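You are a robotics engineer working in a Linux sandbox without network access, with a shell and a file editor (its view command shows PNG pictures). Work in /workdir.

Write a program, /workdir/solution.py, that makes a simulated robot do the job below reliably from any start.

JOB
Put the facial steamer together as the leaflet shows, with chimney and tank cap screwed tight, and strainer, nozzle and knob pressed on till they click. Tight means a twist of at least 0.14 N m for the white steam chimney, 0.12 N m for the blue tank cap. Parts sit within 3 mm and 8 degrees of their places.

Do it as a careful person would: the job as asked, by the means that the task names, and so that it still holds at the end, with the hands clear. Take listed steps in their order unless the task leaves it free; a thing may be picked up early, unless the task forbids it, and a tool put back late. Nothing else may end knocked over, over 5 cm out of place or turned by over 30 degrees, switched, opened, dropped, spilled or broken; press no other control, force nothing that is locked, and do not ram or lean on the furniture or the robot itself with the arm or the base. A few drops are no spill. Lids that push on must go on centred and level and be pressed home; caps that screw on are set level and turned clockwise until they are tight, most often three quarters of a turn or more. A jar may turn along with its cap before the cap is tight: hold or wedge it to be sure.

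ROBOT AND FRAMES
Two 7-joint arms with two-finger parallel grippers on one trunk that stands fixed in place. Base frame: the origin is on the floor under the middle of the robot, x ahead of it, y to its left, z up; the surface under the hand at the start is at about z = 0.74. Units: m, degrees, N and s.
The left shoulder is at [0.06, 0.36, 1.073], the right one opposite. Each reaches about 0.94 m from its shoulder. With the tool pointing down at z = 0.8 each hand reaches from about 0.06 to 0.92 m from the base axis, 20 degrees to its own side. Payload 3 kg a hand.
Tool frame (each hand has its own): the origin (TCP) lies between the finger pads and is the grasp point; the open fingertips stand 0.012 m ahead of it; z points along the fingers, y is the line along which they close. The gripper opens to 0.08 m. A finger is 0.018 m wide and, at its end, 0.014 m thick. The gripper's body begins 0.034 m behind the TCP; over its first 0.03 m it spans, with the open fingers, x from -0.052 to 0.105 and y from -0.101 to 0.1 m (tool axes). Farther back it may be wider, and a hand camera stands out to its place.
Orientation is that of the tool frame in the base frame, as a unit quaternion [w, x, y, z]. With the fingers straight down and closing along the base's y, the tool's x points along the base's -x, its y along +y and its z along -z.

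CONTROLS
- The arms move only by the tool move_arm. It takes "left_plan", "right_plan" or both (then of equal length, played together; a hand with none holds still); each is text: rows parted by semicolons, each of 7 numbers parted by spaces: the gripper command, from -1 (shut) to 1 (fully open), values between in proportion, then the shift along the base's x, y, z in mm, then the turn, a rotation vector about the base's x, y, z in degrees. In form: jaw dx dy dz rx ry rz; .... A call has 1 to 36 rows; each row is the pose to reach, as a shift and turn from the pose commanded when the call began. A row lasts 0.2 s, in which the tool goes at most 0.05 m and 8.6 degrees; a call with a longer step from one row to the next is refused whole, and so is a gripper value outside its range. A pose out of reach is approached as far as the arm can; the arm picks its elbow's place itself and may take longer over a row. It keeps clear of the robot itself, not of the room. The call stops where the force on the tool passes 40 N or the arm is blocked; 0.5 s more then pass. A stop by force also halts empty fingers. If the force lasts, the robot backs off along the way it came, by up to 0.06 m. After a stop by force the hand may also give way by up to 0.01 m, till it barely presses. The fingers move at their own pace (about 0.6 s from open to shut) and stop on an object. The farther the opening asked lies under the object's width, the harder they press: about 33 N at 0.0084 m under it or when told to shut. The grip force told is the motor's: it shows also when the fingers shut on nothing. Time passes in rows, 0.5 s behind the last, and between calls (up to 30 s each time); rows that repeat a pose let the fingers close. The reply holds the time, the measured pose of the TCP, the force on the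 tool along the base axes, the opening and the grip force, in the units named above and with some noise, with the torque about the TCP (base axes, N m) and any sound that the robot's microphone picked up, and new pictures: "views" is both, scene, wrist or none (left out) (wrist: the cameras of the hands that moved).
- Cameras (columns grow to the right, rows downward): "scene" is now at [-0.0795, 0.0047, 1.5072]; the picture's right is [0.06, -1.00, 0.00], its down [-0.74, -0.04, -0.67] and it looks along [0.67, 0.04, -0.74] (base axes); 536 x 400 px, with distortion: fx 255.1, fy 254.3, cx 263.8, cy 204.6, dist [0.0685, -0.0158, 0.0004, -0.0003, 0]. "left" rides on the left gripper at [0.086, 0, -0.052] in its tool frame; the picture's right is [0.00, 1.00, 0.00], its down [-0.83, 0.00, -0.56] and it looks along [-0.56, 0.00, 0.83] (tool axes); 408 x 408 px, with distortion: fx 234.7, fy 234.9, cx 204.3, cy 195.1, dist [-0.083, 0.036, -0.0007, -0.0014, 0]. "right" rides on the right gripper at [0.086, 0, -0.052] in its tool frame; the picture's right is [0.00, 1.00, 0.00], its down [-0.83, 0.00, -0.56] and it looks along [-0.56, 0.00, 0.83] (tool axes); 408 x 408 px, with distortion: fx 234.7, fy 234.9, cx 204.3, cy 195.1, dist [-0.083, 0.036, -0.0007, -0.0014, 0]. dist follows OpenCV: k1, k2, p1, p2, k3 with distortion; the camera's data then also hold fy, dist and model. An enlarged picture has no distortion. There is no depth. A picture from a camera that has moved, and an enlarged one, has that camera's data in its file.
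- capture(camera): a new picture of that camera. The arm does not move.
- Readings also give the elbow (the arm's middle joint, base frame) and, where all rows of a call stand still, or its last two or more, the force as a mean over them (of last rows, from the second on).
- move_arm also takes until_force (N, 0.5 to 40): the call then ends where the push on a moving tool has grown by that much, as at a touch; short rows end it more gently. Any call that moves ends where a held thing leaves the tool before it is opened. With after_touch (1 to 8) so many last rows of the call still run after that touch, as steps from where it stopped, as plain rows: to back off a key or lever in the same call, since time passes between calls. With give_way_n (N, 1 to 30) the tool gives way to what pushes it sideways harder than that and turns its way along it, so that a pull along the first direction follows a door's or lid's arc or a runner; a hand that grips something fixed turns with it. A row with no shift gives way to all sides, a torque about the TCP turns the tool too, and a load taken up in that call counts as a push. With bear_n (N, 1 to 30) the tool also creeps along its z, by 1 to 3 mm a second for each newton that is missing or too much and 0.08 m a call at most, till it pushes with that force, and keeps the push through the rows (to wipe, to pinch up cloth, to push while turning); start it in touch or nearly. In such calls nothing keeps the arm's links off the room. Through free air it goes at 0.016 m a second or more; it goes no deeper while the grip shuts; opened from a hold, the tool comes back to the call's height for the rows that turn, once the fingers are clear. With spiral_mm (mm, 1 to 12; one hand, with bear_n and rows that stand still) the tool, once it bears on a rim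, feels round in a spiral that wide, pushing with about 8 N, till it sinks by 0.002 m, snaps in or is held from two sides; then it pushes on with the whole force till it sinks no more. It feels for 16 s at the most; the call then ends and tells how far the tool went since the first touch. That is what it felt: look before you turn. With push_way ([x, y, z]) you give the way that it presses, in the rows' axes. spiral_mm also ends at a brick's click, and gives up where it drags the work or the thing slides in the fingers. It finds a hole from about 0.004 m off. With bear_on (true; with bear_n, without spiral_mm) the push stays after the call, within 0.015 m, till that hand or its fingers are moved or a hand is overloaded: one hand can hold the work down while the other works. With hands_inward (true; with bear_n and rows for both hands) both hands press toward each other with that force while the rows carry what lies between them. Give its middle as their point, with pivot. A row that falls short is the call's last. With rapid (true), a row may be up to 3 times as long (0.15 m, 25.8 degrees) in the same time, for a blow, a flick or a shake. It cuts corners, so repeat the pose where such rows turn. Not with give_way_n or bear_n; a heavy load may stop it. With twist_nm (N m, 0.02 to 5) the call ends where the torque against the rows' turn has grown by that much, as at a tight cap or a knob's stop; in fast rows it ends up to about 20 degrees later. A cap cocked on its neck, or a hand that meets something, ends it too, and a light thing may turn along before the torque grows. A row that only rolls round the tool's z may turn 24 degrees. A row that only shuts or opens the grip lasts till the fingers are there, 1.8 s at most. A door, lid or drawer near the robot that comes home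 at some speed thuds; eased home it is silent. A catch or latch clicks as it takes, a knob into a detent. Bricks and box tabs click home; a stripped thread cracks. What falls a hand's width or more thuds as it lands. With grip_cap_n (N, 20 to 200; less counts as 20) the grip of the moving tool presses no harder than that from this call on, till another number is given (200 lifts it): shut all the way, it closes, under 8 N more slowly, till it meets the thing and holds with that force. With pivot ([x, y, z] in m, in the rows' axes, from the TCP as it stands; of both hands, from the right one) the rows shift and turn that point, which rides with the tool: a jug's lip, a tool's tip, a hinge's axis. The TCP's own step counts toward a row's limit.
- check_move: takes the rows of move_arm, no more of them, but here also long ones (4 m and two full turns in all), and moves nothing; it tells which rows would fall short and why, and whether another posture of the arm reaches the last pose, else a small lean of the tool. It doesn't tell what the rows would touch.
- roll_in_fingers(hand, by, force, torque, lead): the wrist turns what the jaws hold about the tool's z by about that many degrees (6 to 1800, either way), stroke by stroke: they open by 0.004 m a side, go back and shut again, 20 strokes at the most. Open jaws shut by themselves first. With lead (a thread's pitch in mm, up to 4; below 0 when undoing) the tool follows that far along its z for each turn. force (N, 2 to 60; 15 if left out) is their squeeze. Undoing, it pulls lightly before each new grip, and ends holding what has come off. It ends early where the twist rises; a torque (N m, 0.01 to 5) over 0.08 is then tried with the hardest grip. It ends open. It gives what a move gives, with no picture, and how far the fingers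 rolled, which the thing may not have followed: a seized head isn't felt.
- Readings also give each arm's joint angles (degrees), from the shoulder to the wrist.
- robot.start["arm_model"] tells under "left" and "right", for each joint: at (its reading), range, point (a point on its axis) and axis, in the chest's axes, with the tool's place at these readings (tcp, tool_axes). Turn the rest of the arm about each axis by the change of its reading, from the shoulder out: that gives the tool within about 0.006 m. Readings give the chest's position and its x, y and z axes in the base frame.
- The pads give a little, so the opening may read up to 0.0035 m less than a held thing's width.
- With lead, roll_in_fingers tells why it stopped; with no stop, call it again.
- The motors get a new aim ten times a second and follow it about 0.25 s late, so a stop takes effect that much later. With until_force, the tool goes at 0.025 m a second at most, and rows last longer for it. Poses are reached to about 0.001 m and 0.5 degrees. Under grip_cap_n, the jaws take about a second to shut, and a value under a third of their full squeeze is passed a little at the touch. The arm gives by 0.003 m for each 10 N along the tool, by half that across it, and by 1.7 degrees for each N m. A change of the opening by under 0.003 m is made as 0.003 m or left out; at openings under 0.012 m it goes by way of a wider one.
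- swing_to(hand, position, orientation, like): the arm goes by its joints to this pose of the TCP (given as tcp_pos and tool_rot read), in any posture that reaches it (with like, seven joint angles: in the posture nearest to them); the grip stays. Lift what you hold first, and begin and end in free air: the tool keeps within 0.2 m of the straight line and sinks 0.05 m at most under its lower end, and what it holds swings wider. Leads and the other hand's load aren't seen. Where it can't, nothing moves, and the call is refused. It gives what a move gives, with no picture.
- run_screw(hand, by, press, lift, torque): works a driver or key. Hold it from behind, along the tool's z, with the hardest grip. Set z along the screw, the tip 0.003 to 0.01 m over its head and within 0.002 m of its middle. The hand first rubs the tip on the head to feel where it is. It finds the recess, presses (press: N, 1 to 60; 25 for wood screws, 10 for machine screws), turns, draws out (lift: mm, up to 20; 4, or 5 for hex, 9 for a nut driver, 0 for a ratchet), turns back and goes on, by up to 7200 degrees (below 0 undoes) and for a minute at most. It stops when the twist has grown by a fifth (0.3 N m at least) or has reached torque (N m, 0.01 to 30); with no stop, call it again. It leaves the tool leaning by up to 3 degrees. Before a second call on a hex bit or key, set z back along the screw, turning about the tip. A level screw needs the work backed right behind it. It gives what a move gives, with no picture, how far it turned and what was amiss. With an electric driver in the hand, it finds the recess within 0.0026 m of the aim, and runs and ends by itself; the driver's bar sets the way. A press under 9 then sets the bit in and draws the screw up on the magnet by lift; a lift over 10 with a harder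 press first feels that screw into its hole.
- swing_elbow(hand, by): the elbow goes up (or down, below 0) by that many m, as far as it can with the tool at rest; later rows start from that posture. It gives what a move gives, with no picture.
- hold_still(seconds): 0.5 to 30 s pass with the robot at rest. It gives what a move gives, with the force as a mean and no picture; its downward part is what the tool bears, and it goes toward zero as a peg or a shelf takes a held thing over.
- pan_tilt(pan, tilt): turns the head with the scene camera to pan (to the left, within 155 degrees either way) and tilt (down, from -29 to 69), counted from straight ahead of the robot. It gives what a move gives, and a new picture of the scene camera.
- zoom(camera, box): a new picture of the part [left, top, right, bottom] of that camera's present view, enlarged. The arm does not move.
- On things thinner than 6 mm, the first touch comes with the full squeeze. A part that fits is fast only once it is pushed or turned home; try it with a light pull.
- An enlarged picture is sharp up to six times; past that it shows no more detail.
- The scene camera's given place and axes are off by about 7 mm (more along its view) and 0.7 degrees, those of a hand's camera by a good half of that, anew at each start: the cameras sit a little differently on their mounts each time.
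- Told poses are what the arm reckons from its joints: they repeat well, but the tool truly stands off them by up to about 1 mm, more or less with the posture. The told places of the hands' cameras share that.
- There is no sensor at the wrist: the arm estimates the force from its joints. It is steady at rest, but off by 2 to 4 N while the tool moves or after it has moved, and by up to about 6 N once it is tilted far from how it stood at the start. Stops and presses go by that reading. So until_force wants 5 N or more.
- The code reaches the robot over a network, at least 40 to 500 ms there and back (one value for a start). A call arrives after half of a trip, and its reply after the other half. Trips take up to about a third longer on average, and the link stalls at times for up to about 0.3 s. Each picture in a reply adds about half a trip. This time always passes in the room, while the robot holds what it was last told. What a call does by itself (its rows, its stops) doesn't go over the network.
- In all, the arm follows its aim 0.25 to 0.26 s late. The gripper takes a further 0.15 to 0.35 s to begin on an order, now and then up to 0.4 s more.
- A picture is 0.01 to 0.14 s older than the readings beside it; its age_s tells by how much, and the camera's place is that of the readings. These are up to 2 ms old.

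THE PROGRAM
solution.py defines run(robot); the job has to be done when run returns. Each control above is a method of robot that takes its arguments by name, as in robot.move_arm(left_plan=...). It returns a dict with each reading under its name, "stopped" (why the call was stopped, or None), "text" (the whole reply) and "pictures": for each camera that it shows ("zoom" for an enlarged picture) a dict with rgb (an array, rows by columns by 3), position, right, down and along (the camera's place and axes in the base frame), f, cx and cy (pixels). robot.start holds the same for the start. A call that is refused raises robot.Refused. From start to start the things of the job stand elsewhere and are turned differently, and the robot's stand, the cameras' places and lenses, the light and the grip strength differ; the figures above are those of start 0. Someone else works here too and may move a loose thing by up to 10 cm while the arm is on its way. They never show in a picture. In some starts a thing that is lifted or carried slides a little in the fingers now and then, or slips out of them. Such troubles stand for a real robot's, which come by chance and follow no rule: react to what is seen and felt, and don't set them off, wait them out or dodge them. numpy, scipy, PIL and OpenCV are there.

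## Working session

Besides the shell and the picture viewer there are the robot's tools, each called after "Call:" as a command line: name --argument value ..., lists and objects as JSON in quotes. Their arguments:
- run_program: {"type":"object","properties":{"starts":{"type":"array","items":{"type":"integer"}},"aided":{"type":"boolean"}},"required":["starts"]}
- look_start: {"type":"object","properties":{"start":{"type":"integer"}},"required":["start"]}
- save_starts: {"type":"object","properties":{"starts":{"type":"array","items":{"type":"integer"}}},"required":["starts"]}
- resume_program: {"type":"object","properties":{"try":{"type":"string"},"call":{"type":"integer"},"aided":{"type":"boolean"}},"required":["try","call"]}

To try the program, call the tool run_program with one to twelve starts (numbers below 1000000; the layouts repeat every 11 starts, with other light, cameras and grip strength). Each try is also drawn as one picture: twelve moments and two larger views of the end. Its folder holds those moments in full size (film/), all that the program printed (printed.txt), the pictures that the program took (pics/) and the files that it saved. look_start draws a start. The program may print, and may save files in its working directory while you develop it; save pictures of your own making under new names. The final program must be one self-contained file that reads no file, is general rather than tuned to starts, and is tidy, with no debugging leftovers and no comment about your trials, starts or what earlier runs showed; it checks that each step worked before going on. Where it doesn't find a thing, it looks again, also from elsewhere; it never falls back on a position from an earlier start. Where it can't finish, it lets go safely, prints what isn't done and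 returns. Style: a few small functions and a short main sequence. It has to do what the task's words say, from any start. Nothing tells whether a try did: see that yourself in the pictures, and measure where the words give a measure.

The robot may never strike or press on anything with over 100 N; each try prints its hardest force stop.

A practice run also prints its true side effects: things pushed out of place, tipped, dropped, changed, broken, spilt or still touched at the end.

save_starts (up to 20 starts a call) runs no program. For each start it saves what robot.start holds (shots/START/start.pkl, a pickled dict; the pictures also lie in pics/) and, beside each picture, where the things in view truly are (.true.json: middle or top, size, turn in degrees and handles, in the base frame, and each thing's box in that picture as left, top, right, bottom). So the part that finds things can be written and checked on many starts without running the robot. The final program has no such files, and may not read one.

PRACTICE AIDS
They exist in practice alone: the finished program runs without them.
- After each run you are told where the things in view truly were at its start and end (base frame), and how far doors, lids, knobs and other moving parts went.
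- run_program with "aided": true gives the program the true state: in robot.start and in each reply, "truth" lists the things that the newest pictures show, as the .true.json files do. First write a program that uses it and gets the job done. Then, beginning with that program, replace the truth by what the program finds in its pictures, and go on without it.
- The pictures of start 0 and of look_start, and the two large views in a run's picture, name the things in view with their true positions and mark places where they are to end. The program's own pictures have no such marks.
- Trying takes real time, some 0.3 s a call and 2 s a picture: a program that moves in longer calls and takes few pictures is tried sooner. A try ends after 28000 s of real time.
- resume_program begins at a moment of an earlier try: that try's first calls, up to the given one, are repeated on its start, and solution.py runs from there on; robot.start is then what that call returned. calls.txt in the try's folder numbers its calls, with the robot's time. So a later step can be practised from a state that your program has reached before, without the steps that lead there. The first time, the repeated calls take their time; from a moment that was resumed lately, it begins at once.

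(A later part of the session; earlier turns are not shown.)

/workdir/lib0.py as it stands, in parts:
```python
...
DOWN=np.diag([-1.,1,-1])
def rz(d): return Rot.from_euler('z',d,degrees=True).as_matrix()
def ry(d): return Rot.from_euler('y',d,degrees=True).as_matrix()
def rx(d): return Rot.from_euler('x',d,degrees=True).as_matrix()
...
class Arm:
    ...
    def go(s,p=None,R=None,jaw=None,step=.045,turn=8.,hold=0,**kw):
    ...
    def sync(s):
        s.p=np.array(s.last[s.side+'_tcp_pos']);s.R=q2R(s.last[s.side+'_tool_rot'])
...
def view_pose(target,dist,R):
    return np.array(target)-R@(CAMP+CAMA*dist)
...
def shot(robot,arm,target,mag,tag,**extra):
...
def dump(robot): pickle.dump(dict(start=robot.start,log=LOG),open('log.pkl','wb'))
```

Call:
run_program --starts '[0,1,2,3,4,5,6,7,8,9,10]' --aided true

```text
start 0: the program ran to its end; ended at 173 s after 117 calls; force stops 0; side effects: none; picture: runs/006_start0/film.png
truly, at the start (base frame, m): steel boiler cup middle [0.403, 0.334, 0.764], turned 167.0 degrees; blue scale filter middle [0.52, 0.454, 0.771], turned -17.0 degrees; orange seal ring middle [0.519, 0.029, 0.752], turned -22.0 degrees; gold aroma basket middle [0.471, 0.16, 0.756], turned -103.0 degrees; red aroma stone middle [0.506, 0.262, 0.765], turned 18.0 degrees; flared face hood middle [0.784, 0.331, 0.789], turned -170.0 degrees; blue water tank middle [0.751, -0.131, 0.792], turned 0.0 degrees; yellow measuring cup middle [0.635, -0.396, 0.764], turned 11.0 degrees; rose oil vial middle [0.624, -0.135, 0.776], turned -61.0 degrees; white steam chimney middle [0.747, 0.2, 0.795], turned -90.0 degrees; pink steam nozzle middle [0.569, 0.272, 0.766], turned -157.0 degrees; grey tank strainer middle [0.512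, -0.316, 0.761], turned 157.0 degrees; blue tank cap middle [0.595, -0.266, 0.761], turned -115.0 degrees; black steam knob middle [0.485, -0.133, 0.754], turned 170.0 degrees; steamer base middle [0.637, 0.01, 0.776], turned -90.0 degrees; steamer board middle [0.647, 0.01, 0.761], turned -90.0 degrees
truly, at the end (base frame, m): steel boiler cup middle [0.403, 0.334, 0.764], turned 167.0 degrees; blue scale filter middle [0.52, 0.454, 0.771], turned -17.0 degrees; orange seal ring middle [0.519, 0.029, 0.752], turned -22.0 degrees; gold aroma basket middle [0.471, 0.16, 0.756], turned -103.0 degrees; red aroma stone middle [0.506, 0.262, 0.765], turned 18.0 degrees; flared face hood middle [0.784, 0.331, 0.789], turned -170.0 degrees; blue water tank middle [0.751, -0.131, 0.792], turned 0.0 degrees; yellow measuring cup middle [0.635, -0.396, 0.764], turned 11.0 degrees; rose oil vial middle [0.624, -0.135, 0.776], turned -61.0 degrees; white steam chimney middle [0.747, 0.2, 0.795], turned -90.0 degrees; pink steam nozzle middle [0.569, 0.272, 0.766], turned -157.0 degrees; grey tank strainer middle [0.512, -0.316, 0.761], turned 157.0 degrees; blue tank cap middle [0.595, -0.266, 0.761], turned -115.0 degrees; black steam knob middle [0.485, -0.133, 0.754], turned 170.0 degrees

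start 1: the program ran to its end; ended at 200 s after 117 calls; force stops 0; side effects: none; picture: runs/006_start1/film.png
truly, at the start (base frame, m): steel boiler cup middle [0.6, 0.248, 0.772], turned -163.0 degrees; blue scale filter middle [0.561, 0.422, 0.774], turned -132.0 degrees; orange seal ring middle [0.483, 0.35, 0.75], turned 66.0 degrees; gold aroma basket middle [0.76, 0.054, 0.761], turned 120.0 degrees; red aroma stone middle [0.47, 0.16, 0.75], turned -85.0 degrees; flared face hood middle [0.718, 0.288, 0.789], turned -70.0 degrees; blue water tank middle [0.517, 0.04, 0.792], turned -148.0 degrees; yellow measuring cup middle [0.708, -0.453, 0.76], turned 71.0 degrees; rose oil vial middle [0.504, -0.245, 0.776], turned -46.0 degrees; white steam chimney middle [0.732, 0.163, 0.775], turned -135.0 degrees; pink steam nozzle middle [0.507, 0.253, 0.766], turned 29.0 degrees; grey tank strainer middle [0.628, -0.373, 0.76], turned -102.0 degrees; blue tank cap middle [0.52, -0.094, 0.761], turned -5.0 degrees; black steam knob middle [0.51, -0.365, 0.756], turned 151.0 degrees; steamer base middle [0.637, 0.01, 0.776], turned -90.0 degrees; steamer board middle [0.647, 0.01, 0.761], turned -90.0 degrees
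truly, at the end (base frame, m): steel boiler cup middle [0.6, 0.248, 0.772], turned -163.0 degrees; blue scale filter middle [0.561, 0.422, 0.774], turned -132.0 degrees; orange seal ring middle [0.483, 0.35, 0.75], turned 66.0 degrees; gold aroma basket middle [0.76, 0.054, 0.761], turned 120.0 degrees; red aroma stone middle [0.47, 0.16, 0.75], turned -85.0 degrees; flared face hood middle [0.718, 0.288, 0.789], turned -70.0 degrees; blue water tank middle [0.517, 0.04, 0.792], turned -148.0 degrees; yellow measuring cup middle [0.708, -0.453, 0.76], turned 71.0 degrees; rose oil vial middle [0.504, -0.245, 0.776], turned -46.0 degrees; white steam chimney middle [0.732, 0.163, 0.775], turned -135.0 degrees; pink steam nozzle middle [0.507, 0.253, 0.766], turned 29.0 degrees; grey tank strainer middle [0.628, -0.373, 0.76], turned -102.0 degrees; blue tank cap middle [0.52, -0.094, 0.761], turned -5.0 degrees; black steam knob middle [0.51, -0.365, 0.756], turned 151.0 degrees

start 2: the program ran to its end; ended at 192 s after 117 calls; force stops 0; side effects: none; picture: runs/006_start2/film.png
truly, at the start (base frame, m): steel boiler cup middle [0.591, 0.323, 0.772], turned -17.0 degrees; blue scale filter middle [0.502, 0.499, 0.771], turned -95.0 degrees; orange seal ring middle [0.589, 0.494, 0.744], turned 115.0 degrees; gold aroma basket middle [0.354, 0.301, 0.753], turned 20.0 degrees; red aroma stone middle [0.713, 0.495, 0.757], turned -49.0 degrees; flared face hood middle [0.885, 0.426, 0.778], turned 151.0 degrees; blue water tank middle [0.504, -0.063, 0.792], turned 17.0 degrees; yellow measuring cup middle [0.778, -0.152, 0.768], turned -81.0 degrees; rose oil vial middle [0.539, -0.295, 0.776], turned -55.0 degrees; white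 steam chimney middle [0.488, 0.045, 0.77], turned 27.0 degrees; pink steam nozzle middle [0.419, 0.146, 0.758], turned 30.0 degrees; grey tank strainer middle [0.734, -0.32, 0.76], turned -110.0 degrees; blue tank cap middle [0.595, -0.097, 0.761], turned -41.0 degrees; black steam knob middle [0.742, 0.015, 0.756], turned 76.0 degrees; steamer base middle [0.637, 0.06, 0.776], turned -90.0 degrees; steamer board middle [0.647, 0.06, 0.761], turned -90.0 degrees
truly, at the end (base frame, m): steel boiler cup middle [0.591, 0.323, 0.772], turned -17.0 degrees; blue scale filter middle [0.502, 0.499, 0.771], turned -95.0 degrees; orange seal ring middle [0.589, 0.494, 0.744], turned 115.0 degrees; gold aroma basket middle [0.354, 0.301, 0.753], turned 20.0 degrees; red aroma stone middle [0.713, 0.495, 0.757], turned -49.0 degrees; flared face hood middle [0.885, 0.426, 0.778], turned 151.0 degrees; blue water tank middle [0.504, -0.063, 0.792], turned 17.0 degrees; yellow measuring cup middle [0.778, -0.152, 0.768], turned -81.0 degrees; rose oil vial middle [0.539, -0.295, 0.776], turned -55.0 degrees; white steam chimney middle [0.488, 0.045, 0.77], turned 27.0 degrees; pink steam nozzle middle [0.419, 0.146, 0.758], turned 30.0 degrees; grey tank strainer middle [0.734, -0.32, 0.76], turned -110.0 degrees; blue tank cap middle [0.595, -0.097, 0.761], turned -41.0 degrees; black steam knob middle [0.742, 0.015, 0.756], turned 76.0 degrees

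start 3: the program ran to its end; ended at 170 s after 117 calls; force stops 0; side effects: none; picture: runs/006_start3/film.png
truly, at the start (base frame, m): steel boiler cup middle [0.749, 0.014, 0.772], turned -4.0 degrees; blue scale filter middle [0.499, 0.124, 0.779], turned 96.0 degrees; orange seal ring middle [0.515, 0.241, 0.752], turned -13.0 degrees; gold aroma basket middle [0.595, 0.274, 0.761], turned -113.0 degrees; red aroma stone middle [0.74, 0.175, 0.765], turned -159.0 degrees; flared face hood middle [0.707, 0.324, 0.789], turned -145.0 degrees; blue water tank middle [0.678, -0.463, 0.784], turned -162.0 degrees; yellow measuring cup middle [0.658, -0.357, 0.768], turned -139.0 degrees; rose oil vial middle [0.781, -0.105, 0.776], turned -100.0 degrees; white steam chimney middle [0.867, 0.249, 0.767], turned 33.0 degrees; pink steam nozzle middle [0.644, 0.14, 0.766], turned 139.0 degrees; grey tank strainer middle [0.777, -0.414, 0.761], turned 56.0 degrees; blue tank cap middle [0.482, -0.238, 0.759], turned -59.0 degrees; black steam knob middle [0.445, 0.011, 0.748], turned -59.0 degrees; steamer base middle [0.637, -0.04, 0.776], turned -90.0 degrees; steamer board middle [0.647, -0.04, 0.761], turned -90.0 degrees
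truly, at the end (base frame, m): steel boiler cup middle [0.749, 0.014, 0.772], turned -4.0 degrees; blue scale filter middle [0.499, 0.124, 0.779], turned 96.0 degrees; orange seal ring middle [0.515, 0.241, 0.752], turned -13.0 degrees; gold aroma basket middle [0.595, 0.274, 0.761], turned -113.0 degrees; red aroma stone middle [0.74, 0.175, 0.765], turned -159.0 degrees; flared face hood middle [0.707, 0.324, 0.789], turned -145.0 degrees; blue water tank middle [0.678, -0.463, 0.784], turned -162.0 degrees; yellow measuring cup middle [0.658, -0.357, 0.768], turned -139.0 degrees; rose oil vial middle [0.781, -0.105, 0.776], turned -100.0 degrees; white steam chimney middle [0.867, 0.249, 0.767], turned 33.0 degrees; pink steam nozzle middle [0.644, 0.14, 0.766], turned 139.0 degrees; grey tank strainer middle [0.777, -0.414, 0.761], turned 56.0 degrees; blue tank cap middle [0.482, -0.238, 0.759], turned -59.0 degrees; black steam knob middle [0.445, 0.011, 0.748], turned -59.0 degrees

start 4: the program ran to its end; ended at 166 s after 117 calls; force stops 0; side effects: none; picture: runs/006_start4/film.png
truly, at the start (base frame, m): steel boiler cup middle [0.543, 0.261, 0.772], turned -99.0 degrees; blue scale filter middle [0.556, 0.19, 0.779], turned -50.0 degrees; orange seal ring middle [0.586, 0.416, 0.749], turned 117.0 degrees; gold aroma basket middle [0.632, 0.165, 0.761], turned 115.0 degrees; red aroma stone middle [0.652, 0.311, 0.765], turned -140.0 degrees; flared face hood middle [0.918, 0.327, 0.781], turned -54.0 degrees; blue water tank middle [0.702, -0.162, 0.792], turned 179.0 degrees; yellow measuring cup middle [0.504, 0.02, 0.756], turned 86.0 degrees; rose oil vial middle [0.851, -0.267, 0.776], turned -134.0 degrees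; white steam chimney middle [0.748, 0.257, 0.775], turned 123.0 degrees; pink steam nozzle middle [0.686, 0.44, 0.758], turned -109.0 degrees; grey tank strainer middle [0.713, -0.436, 0.757], turned -129.0 degrees; blue tank cap middle [0.451, -0.119, 0.753], turned -148.0 degrees; black steam knob middle [0.635, -0.379, 0.756], turned 63.0 degrees; steamer base middle [0.687, 0.01, 0.776], turned -90.0 degrees; steamer board middle [0.697, 0.01, 0.761], turned -90.0 degrees
truly, at the end (base frame, m): steel boiler cup middle [0.543, 0.261, 0.772], turned -99.0 degrees; blue scale filter middle [0.556, 0.19, 0.779], turned -50.0 degrees; orange seal ring middle [0.586, 0.416, 0.749], turned 117.0 degrees; gold aroma basket middle [0.632, 0.165, 0.761], turned 115.0 degrees; red aroma stone middle [0.652, 0.311, 0.765], turned -140.0 degrees; flared face hood middle [0.918, 0.327, 0.781], turned -54.0 degrees; blue water tank middle [0.702, -0.162, 0.792], turned 179.0 degrees; yellow measuring cup middle [0.504, 0.02, 0.756], turned 86.0 degrees; rose oil vial middle [0.851, -0.267, 0.776], turned -134.0 degrees; white steam chimney middle [0.748, 0.257, 0.775], turned 123.0 degrees; pink steam nozzle middle [0.686, 0.44, 0.758], turned -109.0 degrees; grey tank strainer middle [0.713, -0.436, 0.757], turned -129.0 degrees; blue tank cap middle [0.451, -0.119, 0.753], turned -148.0 degrees; black steam knob middle [0.635, -0.379, 0.756], turned 63.0 degrees

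start 5: the program ran to its end; ended at 169 s after 117 calls; force stops 0; side effects: none; picture: runs/006_start5/film.png
truly, at the start (base frame, m): steel boiler cup middle [0.553, 0.041, 0.772], turned 11.0 degrees; blue scale filter middle [0.763, 0.423, 0.779], turned 71.0 degrees; orange seal ring middle [0.571, 0.539, 0.752], turned 160.0 degrees; gold aroma basket middle [0.772, 0.331, 0.761], turned 177.0 degrees; red aroma stone middle [0.929, 0.446, 0.757], turned -32.0 degrees; flared face hood middle [0.736, 0.519, 0.789], turned 85.0 degrees; blue water tank middle [0.826, -0.171, 0.792], turned 107.0 degrees; yellow measuring cup middle [0.578, -0.111, 0.768], turned -113.0 degrees; rose oil vial middle [0.652, 0.025, 0.776], turned -60.0 degrees; white steam chimney middle [0.666, 0.332, 0.775], turned -2.0 degrees; pink steam nozzle middle [0.564, 0.259, 0.766], turned 161.0 degrees; grey tank strainer middle [0.64, -0.221, 0.76], turned -171.0 degrees; blue tank cap middle [0.656, -0.276, 0.753], turned -66.0 degrees; black steam knob middle [0.787, 0.282, 0.756], turned 106.0 degrees; steamer base middle [0.687, 0.16, 0.776], turned -90.0 degrees; steamer board middle [0.697, 0.16, 0.761], turned -90.0 degrees
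truly, at the end (base frame, m): steel boiler cup middle [0.553, 0.041, 0.772], turned 11.0 degrees; blue scale filter middle [0.763, 0.423, 0.779], turned 71.0 degrees; orange seal ring middle [0.571, 0.539, 0.752], turned 160.0 degrees; gold aroma basket middle [0.772, 0.331, 0.761], turned 177.0 degrees; red aroma stone middle [0.929, 0.446, 0.757], turned -32.0 degrees; flared face hood middle [0.736, 0.519, 0.789], turned 85.0 degrees; blue water tank middle [0.826, -0.171, 0.792], turned 107.0 degrees; yellow measuring cup middle [0.578, -0.111, 0.768], turned -113.0 degrees; rose oil vial middle [0.652, 0.025, 0.776], turned -60.0 degrees; white steam chimney middle [0.666, 0.332, 0.775], turned -2.0 degrees; pink steam nozzle middle [0.564, 0.259, 0.766], turned 161.0 degrees; grey tank strainer middle [0.64, -0.221, 0.76], turned -171.0 degrees; blue tank cap middle [0.656, -0.276, 0.753], turned -66.0 degrees; black steam knob middle [0.787, 0.282, 0.756], turned 106.0 degrees
SHORT [0.680941   0.16       0.92970903] [0.6438, 0.1601, 0.9404] time_s: 101.2
left_tcp_pos: [0.4202, 0.4494, 1.0597]
left_tool_rot: [0.0, 0.001, 1.0, -0.002]
left_force: [-0.2, -1.8, -0.2]
left_wrist_torque: [0.16, -0.12, 0.11]
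left_width: 0.0795
left_grip_force: 
SHORT [0.64567    0.23158566 0.9811    ] [0.6429, 0.164, 0.9426] time_s: 102.4
left_tcp_pos: [0.4202, 0.4497, 1.0596]
left_tool_rot: [0.0, 0.001, 1.0, -0.002]
left_force: [-0.3, -1.9, -0.2]
left_wrist_torque: [0.18, -0.18, 0.1]
left_width: 0.0795
left_grip_force: 0
SHORT [0.65717332 0.10833868 1.01983639] [0.6446, 0.1486, 0.9622] time_s: 104.6
left_tcp_pos: [0.4203, 0.4496, 1.0596]
left_tool_rot: [0.0, 0.001, 1.0, -0.002]
left_force: [0.0, -2.7, 0.2]
left_wrist_torque: [0.24, -0.11, 0.07]
left_width: 0.0795
left_grip_force: 0.
SHORT [0.72937289 0.135536   0.93148   ] [0.6461, 0.1471, 0.9606] time_s: 106.1
left_tcp_pos: [0.4201, 0.4496, 1.0597]
left_tool_rot: [0.0, 0.001, 1.0, -0.002]
left_force: [-0.1, -2.8, 0.2]
left_wrist_torque: [0.27, -0.13, 0.08]
left_width: 0.0795
left_grip_force: 0
SHORT [0.71266376 0.08       1.01885625] [0.7113, 0.0238, 1.0189] time_s: 122.7
left_tcp_pos: [0.4201, 0.4497, 1.0595]
left_tool_rot: [0.0, 0.001, 1.0, -0.002]
left_force: [-1.0, -1.3, 0.2]
left_wrist_torque: [-0.01, -0.13, 0.18]
left_width: 0.0795
left_grip_force:

start 6: the program ran to its end; ended at 193 s after 117 calls; force stops 0; side effects: none; picture: runs/006_start6/film.png
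truly, at the start (base frame, m): steel boiler cup middle [0.568, 0.192, 0.772], turned -23.0 degrees; blue scale filter middle [0.677, 0.156, 0.779], turned -78.0 degrees; orange seal ring middle [0.666, 0.321, 0.752], turned -175.0 degrees; gold aroma basket middle [0.544, 0.04, 0.761], turned 124.0 degrees; red aroma stone middle [0.788, 0.075, 0.765], turned -13.0 degrees; flared face hood middle [0.541, 0.414, 0.785], turned -46.0 degrees; blue water tank middle [0.547, -0.32, 0.792], turned 145.0 degrees; yellow measuring cup middle [0.87, -0.286, 0.763], turned 120.0 degrees; rose oil vial middle [0.475, -0.11, 0.768], turned -7.0 degrees; white steam chimney middle [0.834, 0.412, 0.772], turned 74.0 degrees; pink steam nozzle middle [0.521, 0.275, 0.762], turned 100.0 degrees; grey tank strainer middle [0.694, -0.17, 0.761], turned -2.0 degrees; blue tank cap middle [0.795, -0.05, 0.761], turned 35.0 degrees; black steam knob middle [0.715, -0.388, 0.754], turned 127.0 degrees; steamer base middle [0.687, 0.01, 0.776], turned -90.0 degrees
truly, at the end (base frame, m): steel boiler cup middle [0.568, 0.192, 0.772], turned -23.0 degrees; blue scale filter middle [0.677, 0.156, 0.779], turned -78.0 degrees; orange seal ring middle [0.666, 0.321, 0.752], turned -175.0 degrees; gold aroma basket middle [0.544, 0.04, 0.761], turned 124.0 degrees; red aroma stone middle [0.788, 0.075, 0.765], turned -13.0 degrees; flared face hood middle [0.541, 0.414, 0.785], turned -46.0 degrees; blue water tank middle [0.547, -0.32, 0.792], turned 145.0 degrees; yellow measuring cup middle [0.87, -0.286, 0.763], turned 120.0 degrees; rose oil vial middle [0.475, -0.11, 0.768], turned -7.0 degrees; white steam chimney middle [0.834, 0.412, 0.772], turned 74.0 degrees; pink steam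 nozzle middle [0.521, 0.275, 0.762], turned 100.0 degrees; grey tank strainer middle [0.694, -0.17, 0.761], turned -2.0 degrees; blue tank cap middle [0.795, -0.05, 0.761], turned 35.0 degrees; black steam knob middle [0.715, -0.388, 0.754], turned 127.0 degrees

start 7: the program ran to its end; ended at 162 s after 117 calls; force stops 0; side effects: none; picture: runs/006_start7/film.png
truly, at the start (base frame, m): steel boiler cup middle [0.48, 0.276, 0.77], turned 10.0 degrees; blue scale filter middle [0.658, 0.352, 0.771], turned 29.0 degrees; orange seal ring middle [0.514, 0.073, 0.752], turned -29.0 degrees; gold aroma basket middle [0.766, 0.016, 0.761], turned 14.0 degrees; red aroma stone middle [0.519, 0.141, 0.765], turned -79.0 degrees; flared face hood middle [0.795, 0.222, 0.789], turned 113.0 degrees; blue water tank middle [0.76, -0.063, 0.792], turned -39.0 degrees; yellow measuring cup middle [0.59, -0.266, 0.768], turned -55.0 degrees; rose oil vial middle [0.587, -0.524, 0.768], turned -31.0 degrees; white steam chimney middle [0.634, 0.224, 0.775], turned 126.0 degrees; pink steam nozzle middle [0.651, 0.112, 0.766], turned -34.0 degrees; grey tank strainer middle [0.746, -0.382, 0.761], turned -28.0 degrees; blue tank cap middle [0.672, -0.494, 0.758], turned 80.0 degrees; black steam knob middle [0.735, -0.296, 0.756], turned 159.0 degrees; steamer base middle [0.637, -0.09, 0.776], turned -90.0 degrees; steamer board middle [0.647, -0.09, 0.761], turned -90.0 degrees
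truly, at the end (base frame, m): steel boiler cup middle [0.48, 0.276, 0.77], turned 10.0 degrees; blue scale filter middle [0.658, 0.352, 0.771], turned 29.0 degrees; orange seal ring middle [0.514, 0.073, 0.752], turned -29.0 degrees; gold aroma basket middle [0.766, 0.016, 0.761], turned 14.0 degrees; red aroma stone middle [0.519, 0.141, 0.765], turned -79.0 degrees; flared face hood middle [0.795, 0.222, 0.789], turned 113.0 degrees; blue water tank middle [0.76, -0.063, 0.792], turned -39.0 degrees; yellow measuring cup middle [0.59, -0.266, 0.768], turned -55.0 degrees; rose oil vial middle [0.587, -0.524, 0.768], turned -31.0 degrees; white steam chimney middle [0.634, 0.224, 0.775], turned 126.0 degrees; pink steam nozzle middle [0.651, 0.112, 0.766], turned -34.0 degrees; grey tank strainer middle [0.746, -0.382, 0.761], turned -28.0 degrees; blue tank cap middle [0.672, -0.494, 0.758], turned 80.0 degrees; black steam knob middle [0.735, -0.296, 0.756], turned 159.0 degrees

start 8: the program ran to its end; ended at 177 s after 117 calls; force stops 0; side effects: none; picture: runs/006_start8/film.png
truly, at the start (base frame, m): steel boiler cup middle [0.68, 0.257, 0.772], turned -23.0 degrees; blue scale filter middle [0.498, 0.171, 0.758], turned 96.0 degrees; orange seal ring middle [0.529, 0.247, 0.749], turned -97.0 degrees; gold aroma basket middle [0.822, 0.155, 0.761], turned -168.0 degrees; red aroma stone middle [0.57, 0.478, 0.765], turned 90.0 degrees; flared face hood middle [0.851, 0.447, 0.789], turned 102.0 degrees; blue water tank middle [0.579, -0.245, 0.792], turned -50.0 degrees; yellow measuring cup middle [0.569, -0.159, 0.768], turned 66.0 degrees; rose oil vial middle [0.576, -0.007, 0.776], turned -136.0 degrees; white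 steam chimney middle [0.697, 0.464, 0.775], turned 4.0 degrees; pink steam nozzle middle [0.429, 0.272, 0.758], turned -106.0 degrees; grey tank strainer middle [0.833, -0.087, 0.76], turned -17.0 degrees; blue tank cap middle [0.717, -0.278, 0.761], turned 101.0 degrees; black steam knob middle [0.843, -0.254, 0.756], turned 20.0 degrees; steamer base middle [0.687, 0.11, 0.776], turned -90.0 degrees; steamer board middle [0.697, 0.11, 0.761], turned -90.0 degrees
truly, at the end (base frame, m): steel boiler cup middle [0.68, 0.257, 0.772], turned -23.0 degrees; blue scale filter middle [0.498, 0.171, 0.758], turned 96.0 degrees; orange seal ring middle [0.529, 0.247, 0.749], turned -97.0 degrees; gold aroma basket middle [0.822, 0.155, 0.761], turned -168.0 degrees; red aroma stone middle [0.57, 0.478, 0.765], turned 90.0 degrees; flared face hood middle [0.851, 0.447, 0.789], turned 102.0 degrees; blue water tank middle [0.579, -0.245, 0.792], turned -50.0 degrees; yellow measuring cup middle [0.569, -0.159, 0.768], turned 66.0 degrees; rose oil vial middle [0.576, -0.007, 0.776], turned -136.0 degrees; white steam chimney middle [0.697, 0.464, 0.775], turned 4.0 degrees; pink steam nozzle middle [0.429, 0.272, 0.758], turned -106.0 degrees; grey tank strainer middle [0.833, -0.087, 0.76], turned -17.0 degrees; blue tank cap middle [0.717, -0.278, 0.761], turned 101.0 degrees; black steam knob middle [0.843, -0.254, 0.756], turned 20.0 degrees
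SHORT [0.680941   0.11       0.92970903] [0.6663, 0.1088, 0.9333] time_s: 102.5
left_tcp_pos: [0.42, 0.4502, 1.0602]
left_tool_rot: [0.002, 0.0, 1.0, -0.001]
left_force: [-0.6, -0.6, 1.1]
left_wrist_torque: [0.05, -0.12, -0.11]
left_width: 0.08
left_grip_force: 0.1

start 9: the program ran to its end; ended at 181 s after 117 calls; force stops 0; side effects: none; picture: runs/006_start9/film.png
truly, at the start (base frame, m): steel boiler cup middle [0.53, 0.309, 0.77], turned -169.0 degrees; blue scale filter middle [0.648, 0.43, 0.779], turned -70.0 degrees; orange seal ring middle [0.546, 0.493, 0.752], turned -91.0 degrees; gold aroma basket middle [0.672, 0.36, 0.761], turned -113.0 degrees; red aroma stone middle [0.705, 0.572, 0.757], turned -111.0 degrees; flared face hood middle [0.817, 0.502, 0.789], turned 61.0 degrees; blue water tank middle [0.65, -0.245, 0.79], turned 46.0 degrees; yellow measuring cup middle [0.565, -0.159, 0.768], turned 121.0 degrees; rose oil vial middle [0.664, 0.0, 0.776], turned 36.0 degrees; white steam chimney middle [0.755, 0.334, 0.775], turned 104.0 degrees; pink steam nozzle middle [0.816, 0.167, 0.766], turned -94.0 degrees; grey tank strainer middle [0.796, 0.078, 0.761], turned 51.0 degrees; blue tank cap middle [0.795, -0.145, 0.761], turned -15.0 degrees; black steam knob middle [0.812, -0.236, 0.755], turned 171.0 degrees; steamer base middle [0.687, 0.16, 0.776], turned -90.0 degrees; steamer board middle [0.697, 0.16, 0.761], turned -90.0 degrees
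truly, at the end (base frame, m): steel boiler cup middle [0.53, 0.309, 0.77], turned -169.0 degrees; blue scale filter middle [0.648, 0.43, 0.779], turned -70.0 degrees; orange seal ring middle [0.546, 0.493, 0.752], turned -91.0 degrees; gold aroma basket middle [0.672, 0.36, 0.761], turned -113.0 degrees; red aroma stone middle [0.705, 0.572, 0.757], turned -111.0 degrees; flared face hood middle [0.817, 0.502, 0.789], turned 61.0 degrees; blue water tank middle [0.65, -0.245, 0.79], turned 46.0 degrees; yellow measuring cup middle [0.565, -0.159, 0.768], turned 121.0 degrees; rose oil vial middle [0.664, 0.0, 0.776], turned 36.0 degrees; white steam chimney middle [0.755, 0.334, 0.775], turned 104.0 degrees; pink steam nozzle middle [0.816, 0.167, 0.766], turned -94.0 degrees; grey tank strainer middle [0.796, 0.078, 0.761], turned 51.0 degrees; blue tank cap middle [0.795, -0.145, 0.761], turned -15.0 degrees; black steam knob middle [0.812, -0.236, 0.755], turned 171.0 degrees
SHORT [0.680941   0.16       0.92970903] [0.6434, 0.1603, 0.9403] time_s: 108.3
left_tcp_pos: [0.4198, 0.4499, 1.0601]
left_tool_rot: [0.0, 0.001, 1.0, -0.001]
left_force: [0.0, -0.4, 1.8]
left_wrist_torque: [0.01, 0.02, 0.05]
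left_width: 0.08
left_grip_force: 0.0
l
SHORT [0.64567    0.23158566 0.9811    ] [0.6426, 0.1675, 0.9452] time_s: 110.0
left_tcp_pos: [0.4199, 0.4499, 1.06]
left_tool_rot: [-0.001, 0.001, 1.0, -0.001]
left_force: [0.3, -0.8, 0.5]
left_wrist_torque: [0.0, 0.0, 0.03]
left_width: 0.08
left_grip_force: 0.1
le
SHORT [0.65717332 0.10833868 1.01983639] [0.6442, 0.1559, 0.9577] time_s: 111.5
left_tcp_pos: [0.42, 0.4498, 1.06]
left_tool_rot: [0.0, 0.001, 1.0, -0.001]
left_force: [-0.4, -0.2, 0.2]
left_wrist_torque: [0.0, -0.02, 0.14]
left_width: 0.08
left_grip_force: 0.0
left
SHORT [0.72937289 0.135536   0.93148   ] [0.6448, 0.1549, 0.9566] time_s: 112.8
left_tcp_pos: [0.4198, 0.45, 1.06]
left_tool_rot: [0.0, 0.001, 1.0, -0.001]
left_force: [-0.8, -0.2, 0.3]
left_wrist_torque: [0.01, -0.05, 0.11]
left_width: 0.08
left_grip_force: 0.0
lef
SHORT [0.71266376 0.08       1.01885625] [0.7119, 0.026, 1.0179] time_s: 131.1
left_tcp_pos: [0.42, 0.4501, 1.0597]
left_tool_rot: [0.0, 0.001, 1.0, -0.001]
left_force: [0.4, -0.3, 0.1]
left_wrist_torque: [0.05, 0.03, 0.1]
left_width: 0.08
left_grip_force: 0.1
left

start 10: the program ran to its end; ended at 188 s after 117 calls; force stops 0; side effects: none; picture: runs/006_start10/film.png
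truly, at the start (base frame, m): steel boiler cup middle [0.59, 0.223, 0.772], turned 115.0 degrees; blue scale filter middle [0.409, 0.078, 0.771], turned -125.0 degrees; orange seal ring middle [0.598, 0.458, 0.744], turned 49.0 degrees; gold aroma basket middle [0.462, 0.296, 0.756], turned 108.0 degrees; red aroma stone middle [0.668, 0.284, 0.765], turned -153.0 degrees; flared face hood middle [0.88, 0.341, 0.779], turned -154.0 degrees; blue water tank middle [0.779, -0.249, 0.792], turned -20.0 degrees; yellow measuring cup middle [0.476, -0.168, 0.764], turned -176.0 degrees; rose oil vial middle [0.623, -0.26, 0.776], turned 105.0 degrees; white steam chimney middle [0.747, 0.2, 0.795], turned -90.0 degrees; pink steam nozzle middle [0.58, 0.361, 0.766], turned -162.0 degrees; grey tank strainer middle [0.895, -0.291, 0.753], turned 13.0 degrees; blue tank cap middle [0.876, -0.394, 0.753], turned -142.0 degrees; black steam knob middle [0.564, -0.215, 0.756], turned -167.0 degrees; steamer base middle [0.637, 0.01, 0.776], turned -90.0 degrees; steamer board middle [0.647, 0.01, 0.761], turned -90.0 degrees
truly, at the end (base frame, m): steel boiler cup middle [0.59, 0.223, 0.772], turned 115.0 degrees; blue scale filter middle [0.409, 0.078, 0.771], turned -125.0 degrees; orange seal ring middle [0.598, 0.458, 0.744], turned 49.0 degrees; gold aroma basket middle [0.462, 0.296, 0.756], turned 108.0 degrees; red aroma stone middle [0.668, 0.284, 0.765], turned -153.0 degrees; flared face hood middle [0.88, 0.341, 0.779], turned -154.0 degrees; blue water tank middle [0.779, -0.249, 0.792], turned -20.0 degrees; yellow measuring cup middle [0.476, -0.168, 0.764], turned -176.0 degrees; rose oil vial middle [0.623, -0.26, 0.776], turned 105.0 degrees; white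 steam chimney middle [0.747, 0.2, 0.795], turned -90.0 degrees; pink steam nozzle middle [0.58, 0.361, 0.766], turned -162.0 degrees; grey tank strainer middle [0.895, -0.291, 0.753], turned 13.0 degrees; blue tank cap middle [0.876, -0.394, 0.753], turned -142.0 degrees; black steam knob middle [0.564, -0.215, 0.756], turned -167.0 degrees
```

```bash
cd /workdir
python3 - <<'E'
import pickle
for s in (5,):
    L=pickle.load(open(f'runs/006_start{s}/log.pkl','rb'))['log']
    for l in L:
        if l['tag'] in('base','survey') and l['side']=='right': print(l['tag'],l['last']['right_tcp_pos'],l['last']['right_joint angles'],l['last']['right_elbow'])
    print(L[28]['last']['text'][:600])
from PIL import Image
W=Image.new('RGB',(300*6,300*4))
for k,s in enumerate((2,6)):
    L=[l for l in pickle.load(open(f'runs/006_start{s}/log.pkl','rb'))['log'] if l['tag']=='survey']
    for pos,j in enumerate([3,4,5,11,10,9,2,1,0,6,7,8]):
        W.paste(Image.fromarray(L[j]['pic']['rgb']).rotate(180).resize((300,300),Image.LANCZOS),((pos%6)*300,(pos//6+2*k)*300))
W.save('pics/m.png')
E
```

```text
base [0.5333, 0.1604, 0.9721] [31.4, 29.8, 21.5, 96.2, -29.4, 49.5, 67.5] [0.235, -0.218, 1.309]
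base [0.6438, 0.1601, 0.9404] [34.0, 69.0, 22.3, 28.6, -15.7, 89.7, 44.2] [0.31, -0.1539, 1.1149]
base [0.6429, 0.164, 0.9426] [35.1, 69.9, 21.1, 26.4, -15.0, 90.2, 48.1] [0.307, -0.1498, 1.1091]
base [0.6446, 0.1486, 0.9622] [34.5, 67.5, 20.4, 27.4, -15.1, 93.1, 31.4] [0.309, -0.154, 1.122]
base [0.6461, 0.1471, 0.9606] [35.8, 69.8, 18.2, 23.0, -13.8, 94.8, 26.4] [0.3073, -0.1499, 1.109]
base [0.687, 0.0152, 0.9413] [-4.5, 43.1, 40.4, 90.3, -11.8, 45.7, -57.1] [0.3249, -0.3269, 1.2609]
survey [0.493, 0.08, 1.0193] [20.0, 20.5, 26.7, 100.0, -2.0, 68.5, 46.6] [0.216, -0.264, 1.343]
survey [0.4925, -0.0905, 1.0185] [8.6, 1.6, 21.8, 123.2, 5.1, 64.0, 27.8] [0.1399, -0.3172, 1.387]
survey [0.4927, -0.2601, 1.0186] [0.3, -8.8, 11.7, 134.8, 4.3, 63.8, 9.4] [0.091, -0.343, 1.3981]
survey [0.7128, -0.2605, 1.0184] [0.8, 28.9, 9.5, 84.3, -3.0, 77.1, 10.4] [0.2841, -0.3429, 1.3099]
survey [0.7122, -0.0902, 1.0192] [11.6, 39.2, 14.8, 68.3, -5.3, 82.7, 25.1] [0.3119, -0.2859, 1.267]
survey [0.7113, 0.0238, 1.0189] [25.5, 63.4, 13.6, 25.4, -6.8, 100.4, 31.8] [0.3389, -0.206, 1.1428]
time_s: 85.9
left_tcp_pos: [0.5146, 0.225, 0.929]
left_tool_rot: [0.002, -0.294, 0.956, 0.0]
left_force: [1.0, -0.4, -0.5]
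left_wrist_torque: [-0.03, 0.03, 0.08]
left_width: 0.0795
left_grip_force: 0.0
left_joint angles: [-8.1, 0.5, 24.6, 141.7, -0.6, 37.7, 51.1]
left_elbow: [0.1421, 0.3367, 1.388]
right_tcp_pos: [0.42, -0.4497, 1.0601]
right_tool_rot: [0.0, 0.0, 1.0, 0.0]
right_force: [-1.8, 1.3, 1.2]
right_wrist_torque: [0.09, -0.2, 0.02]
right_width: 0.08
right_grip_force: 0.0
right_joint angles: [-1.2, -31.6, -12.0, 150.6, -7.2, 60.6, -8.0]
right_elbow: [-0.037, -0.375, 1.3851]
left joints
```

View /workdir/pics/m.png

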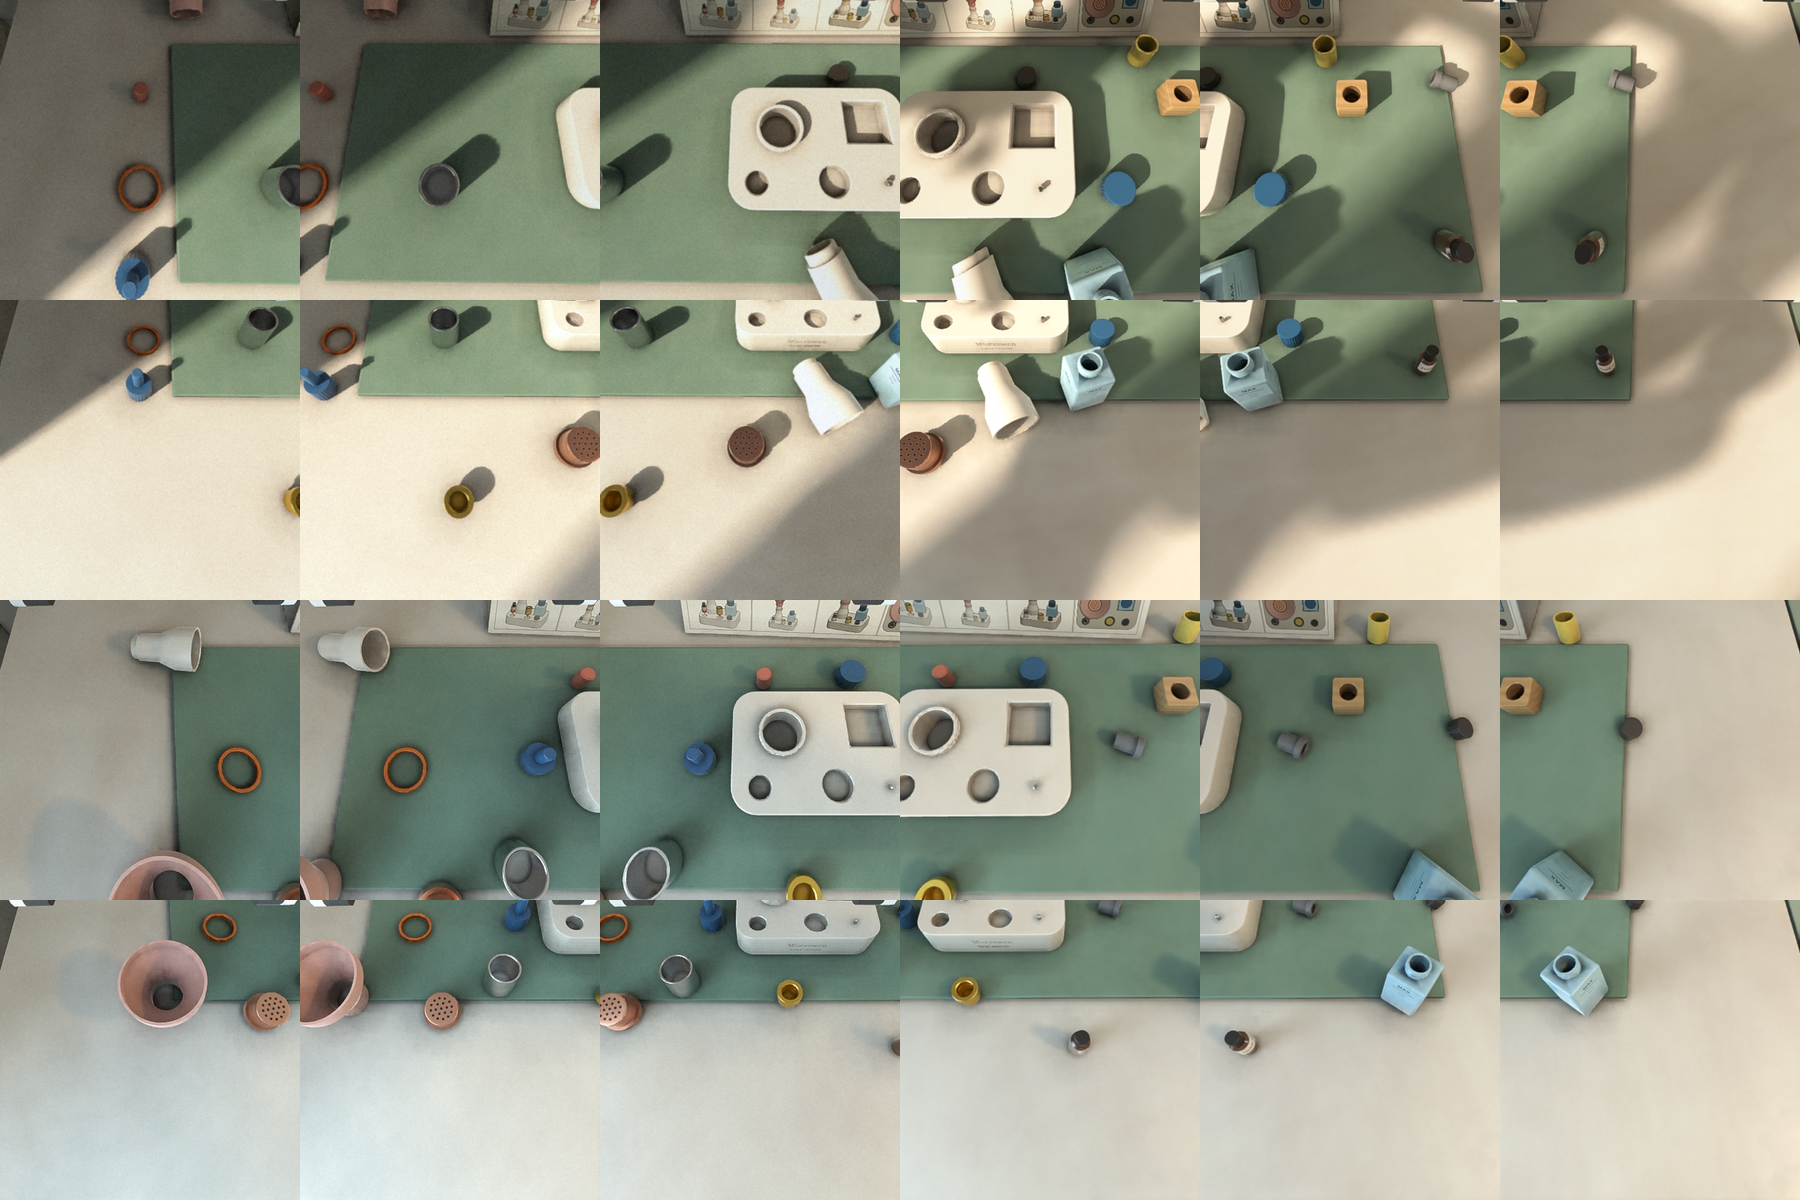

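```bash
cd /workdir; cat lib0.py > solution.py; cat >> solution.py <<'E'
import sys
def run(robot):
    sys.stdout=open('out.txt','w')
    L=Arm(robot,'left');Rr=Arm(robot,'right')
    T={t['name']:t for t in robot.start['truth']}
    b=np.array(T['steamer base']['centre']);b[2]=.791
    L.go([.45,.45,1.05]);Rr.go([.45,-.45,1.05])
    for R in (DOWN,rz(-90)@DOWN):
        for n,o,m in (('well',[.0175,.049,.005],3.6),('cup',[-.041,-.012,0],5.5),('vial',[-.043,.073,0],6),('square',[.026,-.058,0],3.4),('pin',[-.043,-.066,.003],6)):
            L.go(view_pose(b+o,.16,R),R,hold=2);shot(robot,L,b+o,m,'feature',name=n)
    R=ry(-30)@DOWN
    L.go([.5,.2,.95],R)
    for n,o,m in (('well',[.0175,.049,.005],5),('pin',[-.043,-.066,.003],6)):
        L.go(view_pose(b+o,.22,R),R,hold=2);shot(robot,L,b+o,m,'feature',name=n)
    L.go([.6,.3,1.05],rz(-25)@ry(-15)@DOWN,hold=1);shot(robot,L,[.95,.16,.87],1.0,'leaflet')
    L.go([.6,.05,1.05],rz(15)@ry(-15)@DOWN,hold=1);shot(robot,L,[.95,.16,.87],1.0,'leaflet')
    # gripper outline
    P=np.array([.5,.12,1.0])
    Rv=rz(90)@ry(-56)@DOWN
    for yaw in (0,-90):
        L.go(P,rz(yaw)@DOWN,jaw=.25,hold=3)
        Rr.go(view_pose(P+[0,0,.05],.36,Rv),Rv,hold=2)
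        shot(robot,Rr,P+[0,0,.05],1.6,'grip',holder=(L.p.copy(),L.R.copy()))
        shot(robot,Rr,P+[0,0,.015],5,'grip',holder=(L.p.copy(),L.R.copy()))
    Rr.go([.45,-.4,1.05],DOWN)
    for name,dz in (('orange seal ring',-.0055),('yellow measuring cup',.002),('blue tank cap',0)):
        t=T[name];c=np.array(t['centre']);top=t['foot_top_z'][1];size=max(t['size'])
        A,O,sg=(L,Rr,1) if 'ring' in name else (Rr,L,-1)
        O.go([.45,-.4*sg,1.05],DOWN)
        R=DOWN if 'cap' not in name else rz(60)@DOWN
        A.go([c[0],c[1],1.0],R)
        g=np.array([c[0],c[1],top-dz]);w=t['size'][0]+.015
        A.go(g+[0,0,.04],R,jaw=min(1,w/.04-1))
        r=A.go(g,step=.02,hold=2)
        off=A.R.T@(c-g)
        if 'ring' in name:
            for wd in (.053,.051,.049,.047,.045):
                A.go(jaw=.06/.04-1,hold=2);r=A.go(jaw=wd/.04-1,hold=4);r=robot.hold_still(seconds=1)
                print('ring',wd,r['left_width'],r['left_grip_force'],r['left_force'])
                shot(robot,A,c,2.8,'ringgrip',name=name)
        else: r=A.go(jaw=-1,hold=4)
        print(name,'width',r[A.side+'_width'],'force',r[A.side+'_grip_force'],r[A.side+'_force'])
        r=A.go([g[0],g[1],1.0]);print(r['text'])
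        shot(robot,A,A.p+A.R@off,min(6,408*.11/235/size/1.3),'own',name=name,t=t,off=off)
        Rh=rz(-90*sg)@DOWN;P=np.array([.5,0,1.0])
        r=robot.swing_to(hand=A.side,position=list(P-Rh@off),orientation=list(Rot.from_matrix(Rh).as_quat()[[3,0,1,2]]));print('SWING',r['text']);A.last=r;A.sync()
        A.go(P-Rh@off,Rh,hold=1)
        Rv=rz(90*sg)@ry(-56)@DOWN;d=.21
        O.go(view_pose(P,d,Rv),Rv,hold=2)
        shot(robot,O,P,min(6,408*d/235/size/1.25),'side',name=name,t=t,holder=(A.p.copy(),A.R.copy()),off=off)
        R2=rx(-55*sg)@Rh
        A.go(P-R2@off,R2,hold=2)
        shot(robot,O,P,min(6,408*d/235/size/1.4),'below',name=name,t=t,holder=(A.p.copy(),A.R.copy()),off=off)
        A.go(P-Rh@off,Rh)
        O.go([.45,-.4*sg,1.05],DOWN)
        A.go([g[0],g[1],1.0],R);A.go(g+[0,0,.02]);r=A.go(g+[0,0,.0005],step=.01)
        A.go(jaw=min(1,w/.04-1),hold=3);A.go([g[0],g[1],1.0]);A.go(jaw=1)
    for R,p in ((rz(90)@ry(-90)@DOWN,[.55,0,1.0]),(rz(200)@DOWN,[.55,-.3,1.0]),(rz(-80)@DOWN,[.55,-.3,1.0])):
        try:
            r=robot.swing_to(hand='right',position=p,orientation=list(Rot.from_matrix(R).as_quat()[[3,0,1,2]]));print('SWING',r['text'])
        except robot.Refused as e: print('REFUSED',e)
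    r=robot.check_move(right_plan='1 400 0 0 0 0 0');print(r)
    dump(robot);sys.stdout.flush()
E
```

```text
(no output)
```

Call:
run_program --starts '[5]' --aided true

```text
start 5: the program ran to its end; ended at 234 s after 145 calls; force stops 1, the hardest at 40 N; side effects: none; picture: runs/007_start5/film.png
truly, at the start (base frame, m): steel boiler cup middle [0.553, 0.041, 0.772], turned 11.0 degrees; blue scale filter middle [0.763, 0.423, 0.779], turned 71.0 degrees; orange seal ring middle [0.571, 0.539, 0.752], turned 160.0 degrees; gold aroma basket middle [0.772, 0.331, 0.761], turned 177.0 degrees; red aroma stone middle [0.929, 0.446, 0.757], turned -32.0 degrees; flared face hood middle [0.736, 0.519, 0.789], turned 85.0 degrees; blue water tank middle [0.826, -0.171, 0.792], turned 107.0 degrees; yellow measuring cup middle [0.578, -0.111, 0.768], turned -113.0 degrees; rose oil vial middle [0.652, 0.025, 0.776], turned -60.0 degrees; white steam chimney middle [0.666, 0.332, 0.775], turned -2.0 degrees; pink steam nozzle middle [0.564, 0.259, 0.766], turned 161.0 degrees; grey tank strainer middle [0.64, -0.221, 0.76], turned -171.0 degrees; blue tank cap middle [0.656, -0.276, 0.753], turned -66.0 degrees; black steam knob middle [0.787, 0.282, 0.756], turned 106.0 degrees; steamer base middle [0.687, 0.16, 0.776], turned -90.0 degrees; steamer board middle [0.697, 0.16, 0.761], turned -90.0 degrees
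truly, at the end (base frame, m): steel boiler cup middle [0.553, 0.041, 0.772], turned 11.0 degrees; blue scale filter middle [0.763, 0.423, 0.779], turned 71.0 degrees; orange seal ring middle [0.562, 0.537, 0.752], turned -142.0 degrees; gold aroma basket middle [0.772, 0.331, 0.761], turned 177.0 degrees; red aroma stone middle [0.929, 0.446, 0.757], turned -32.0 degrees; flared face hood middle [0.736, 0.519, 0.789], turned 85.0 degrees; blue water tank middle [0.826, -0.171, 0.792], turned 107.0 degrees; yellow measuring cup middle [0.578, -0.111, 0.768], turned -113.0 degrees; rose oil vial middle [0.652, 0.025, 0.776], turned -60.0 degrees; white steam chimney middle [0.666, 0.333, 0.775], turned 18.0 degrees; pink steam nozzle middle [0.564, 0.259, 0.766], turned 161.0 degrees; grey tank strainer middle [0.64, -0.222, 0.761], turned -129.0 degrees; blue tank cap middle [0.655, -0.277, 0.753], turned -65.0 degrees; black steam knob middle [0.787, 0.282, 0.756], turned 106.0 degrees; steamer base middle [0.687, 0.16, 0.776], turned -90.0 degrees
```

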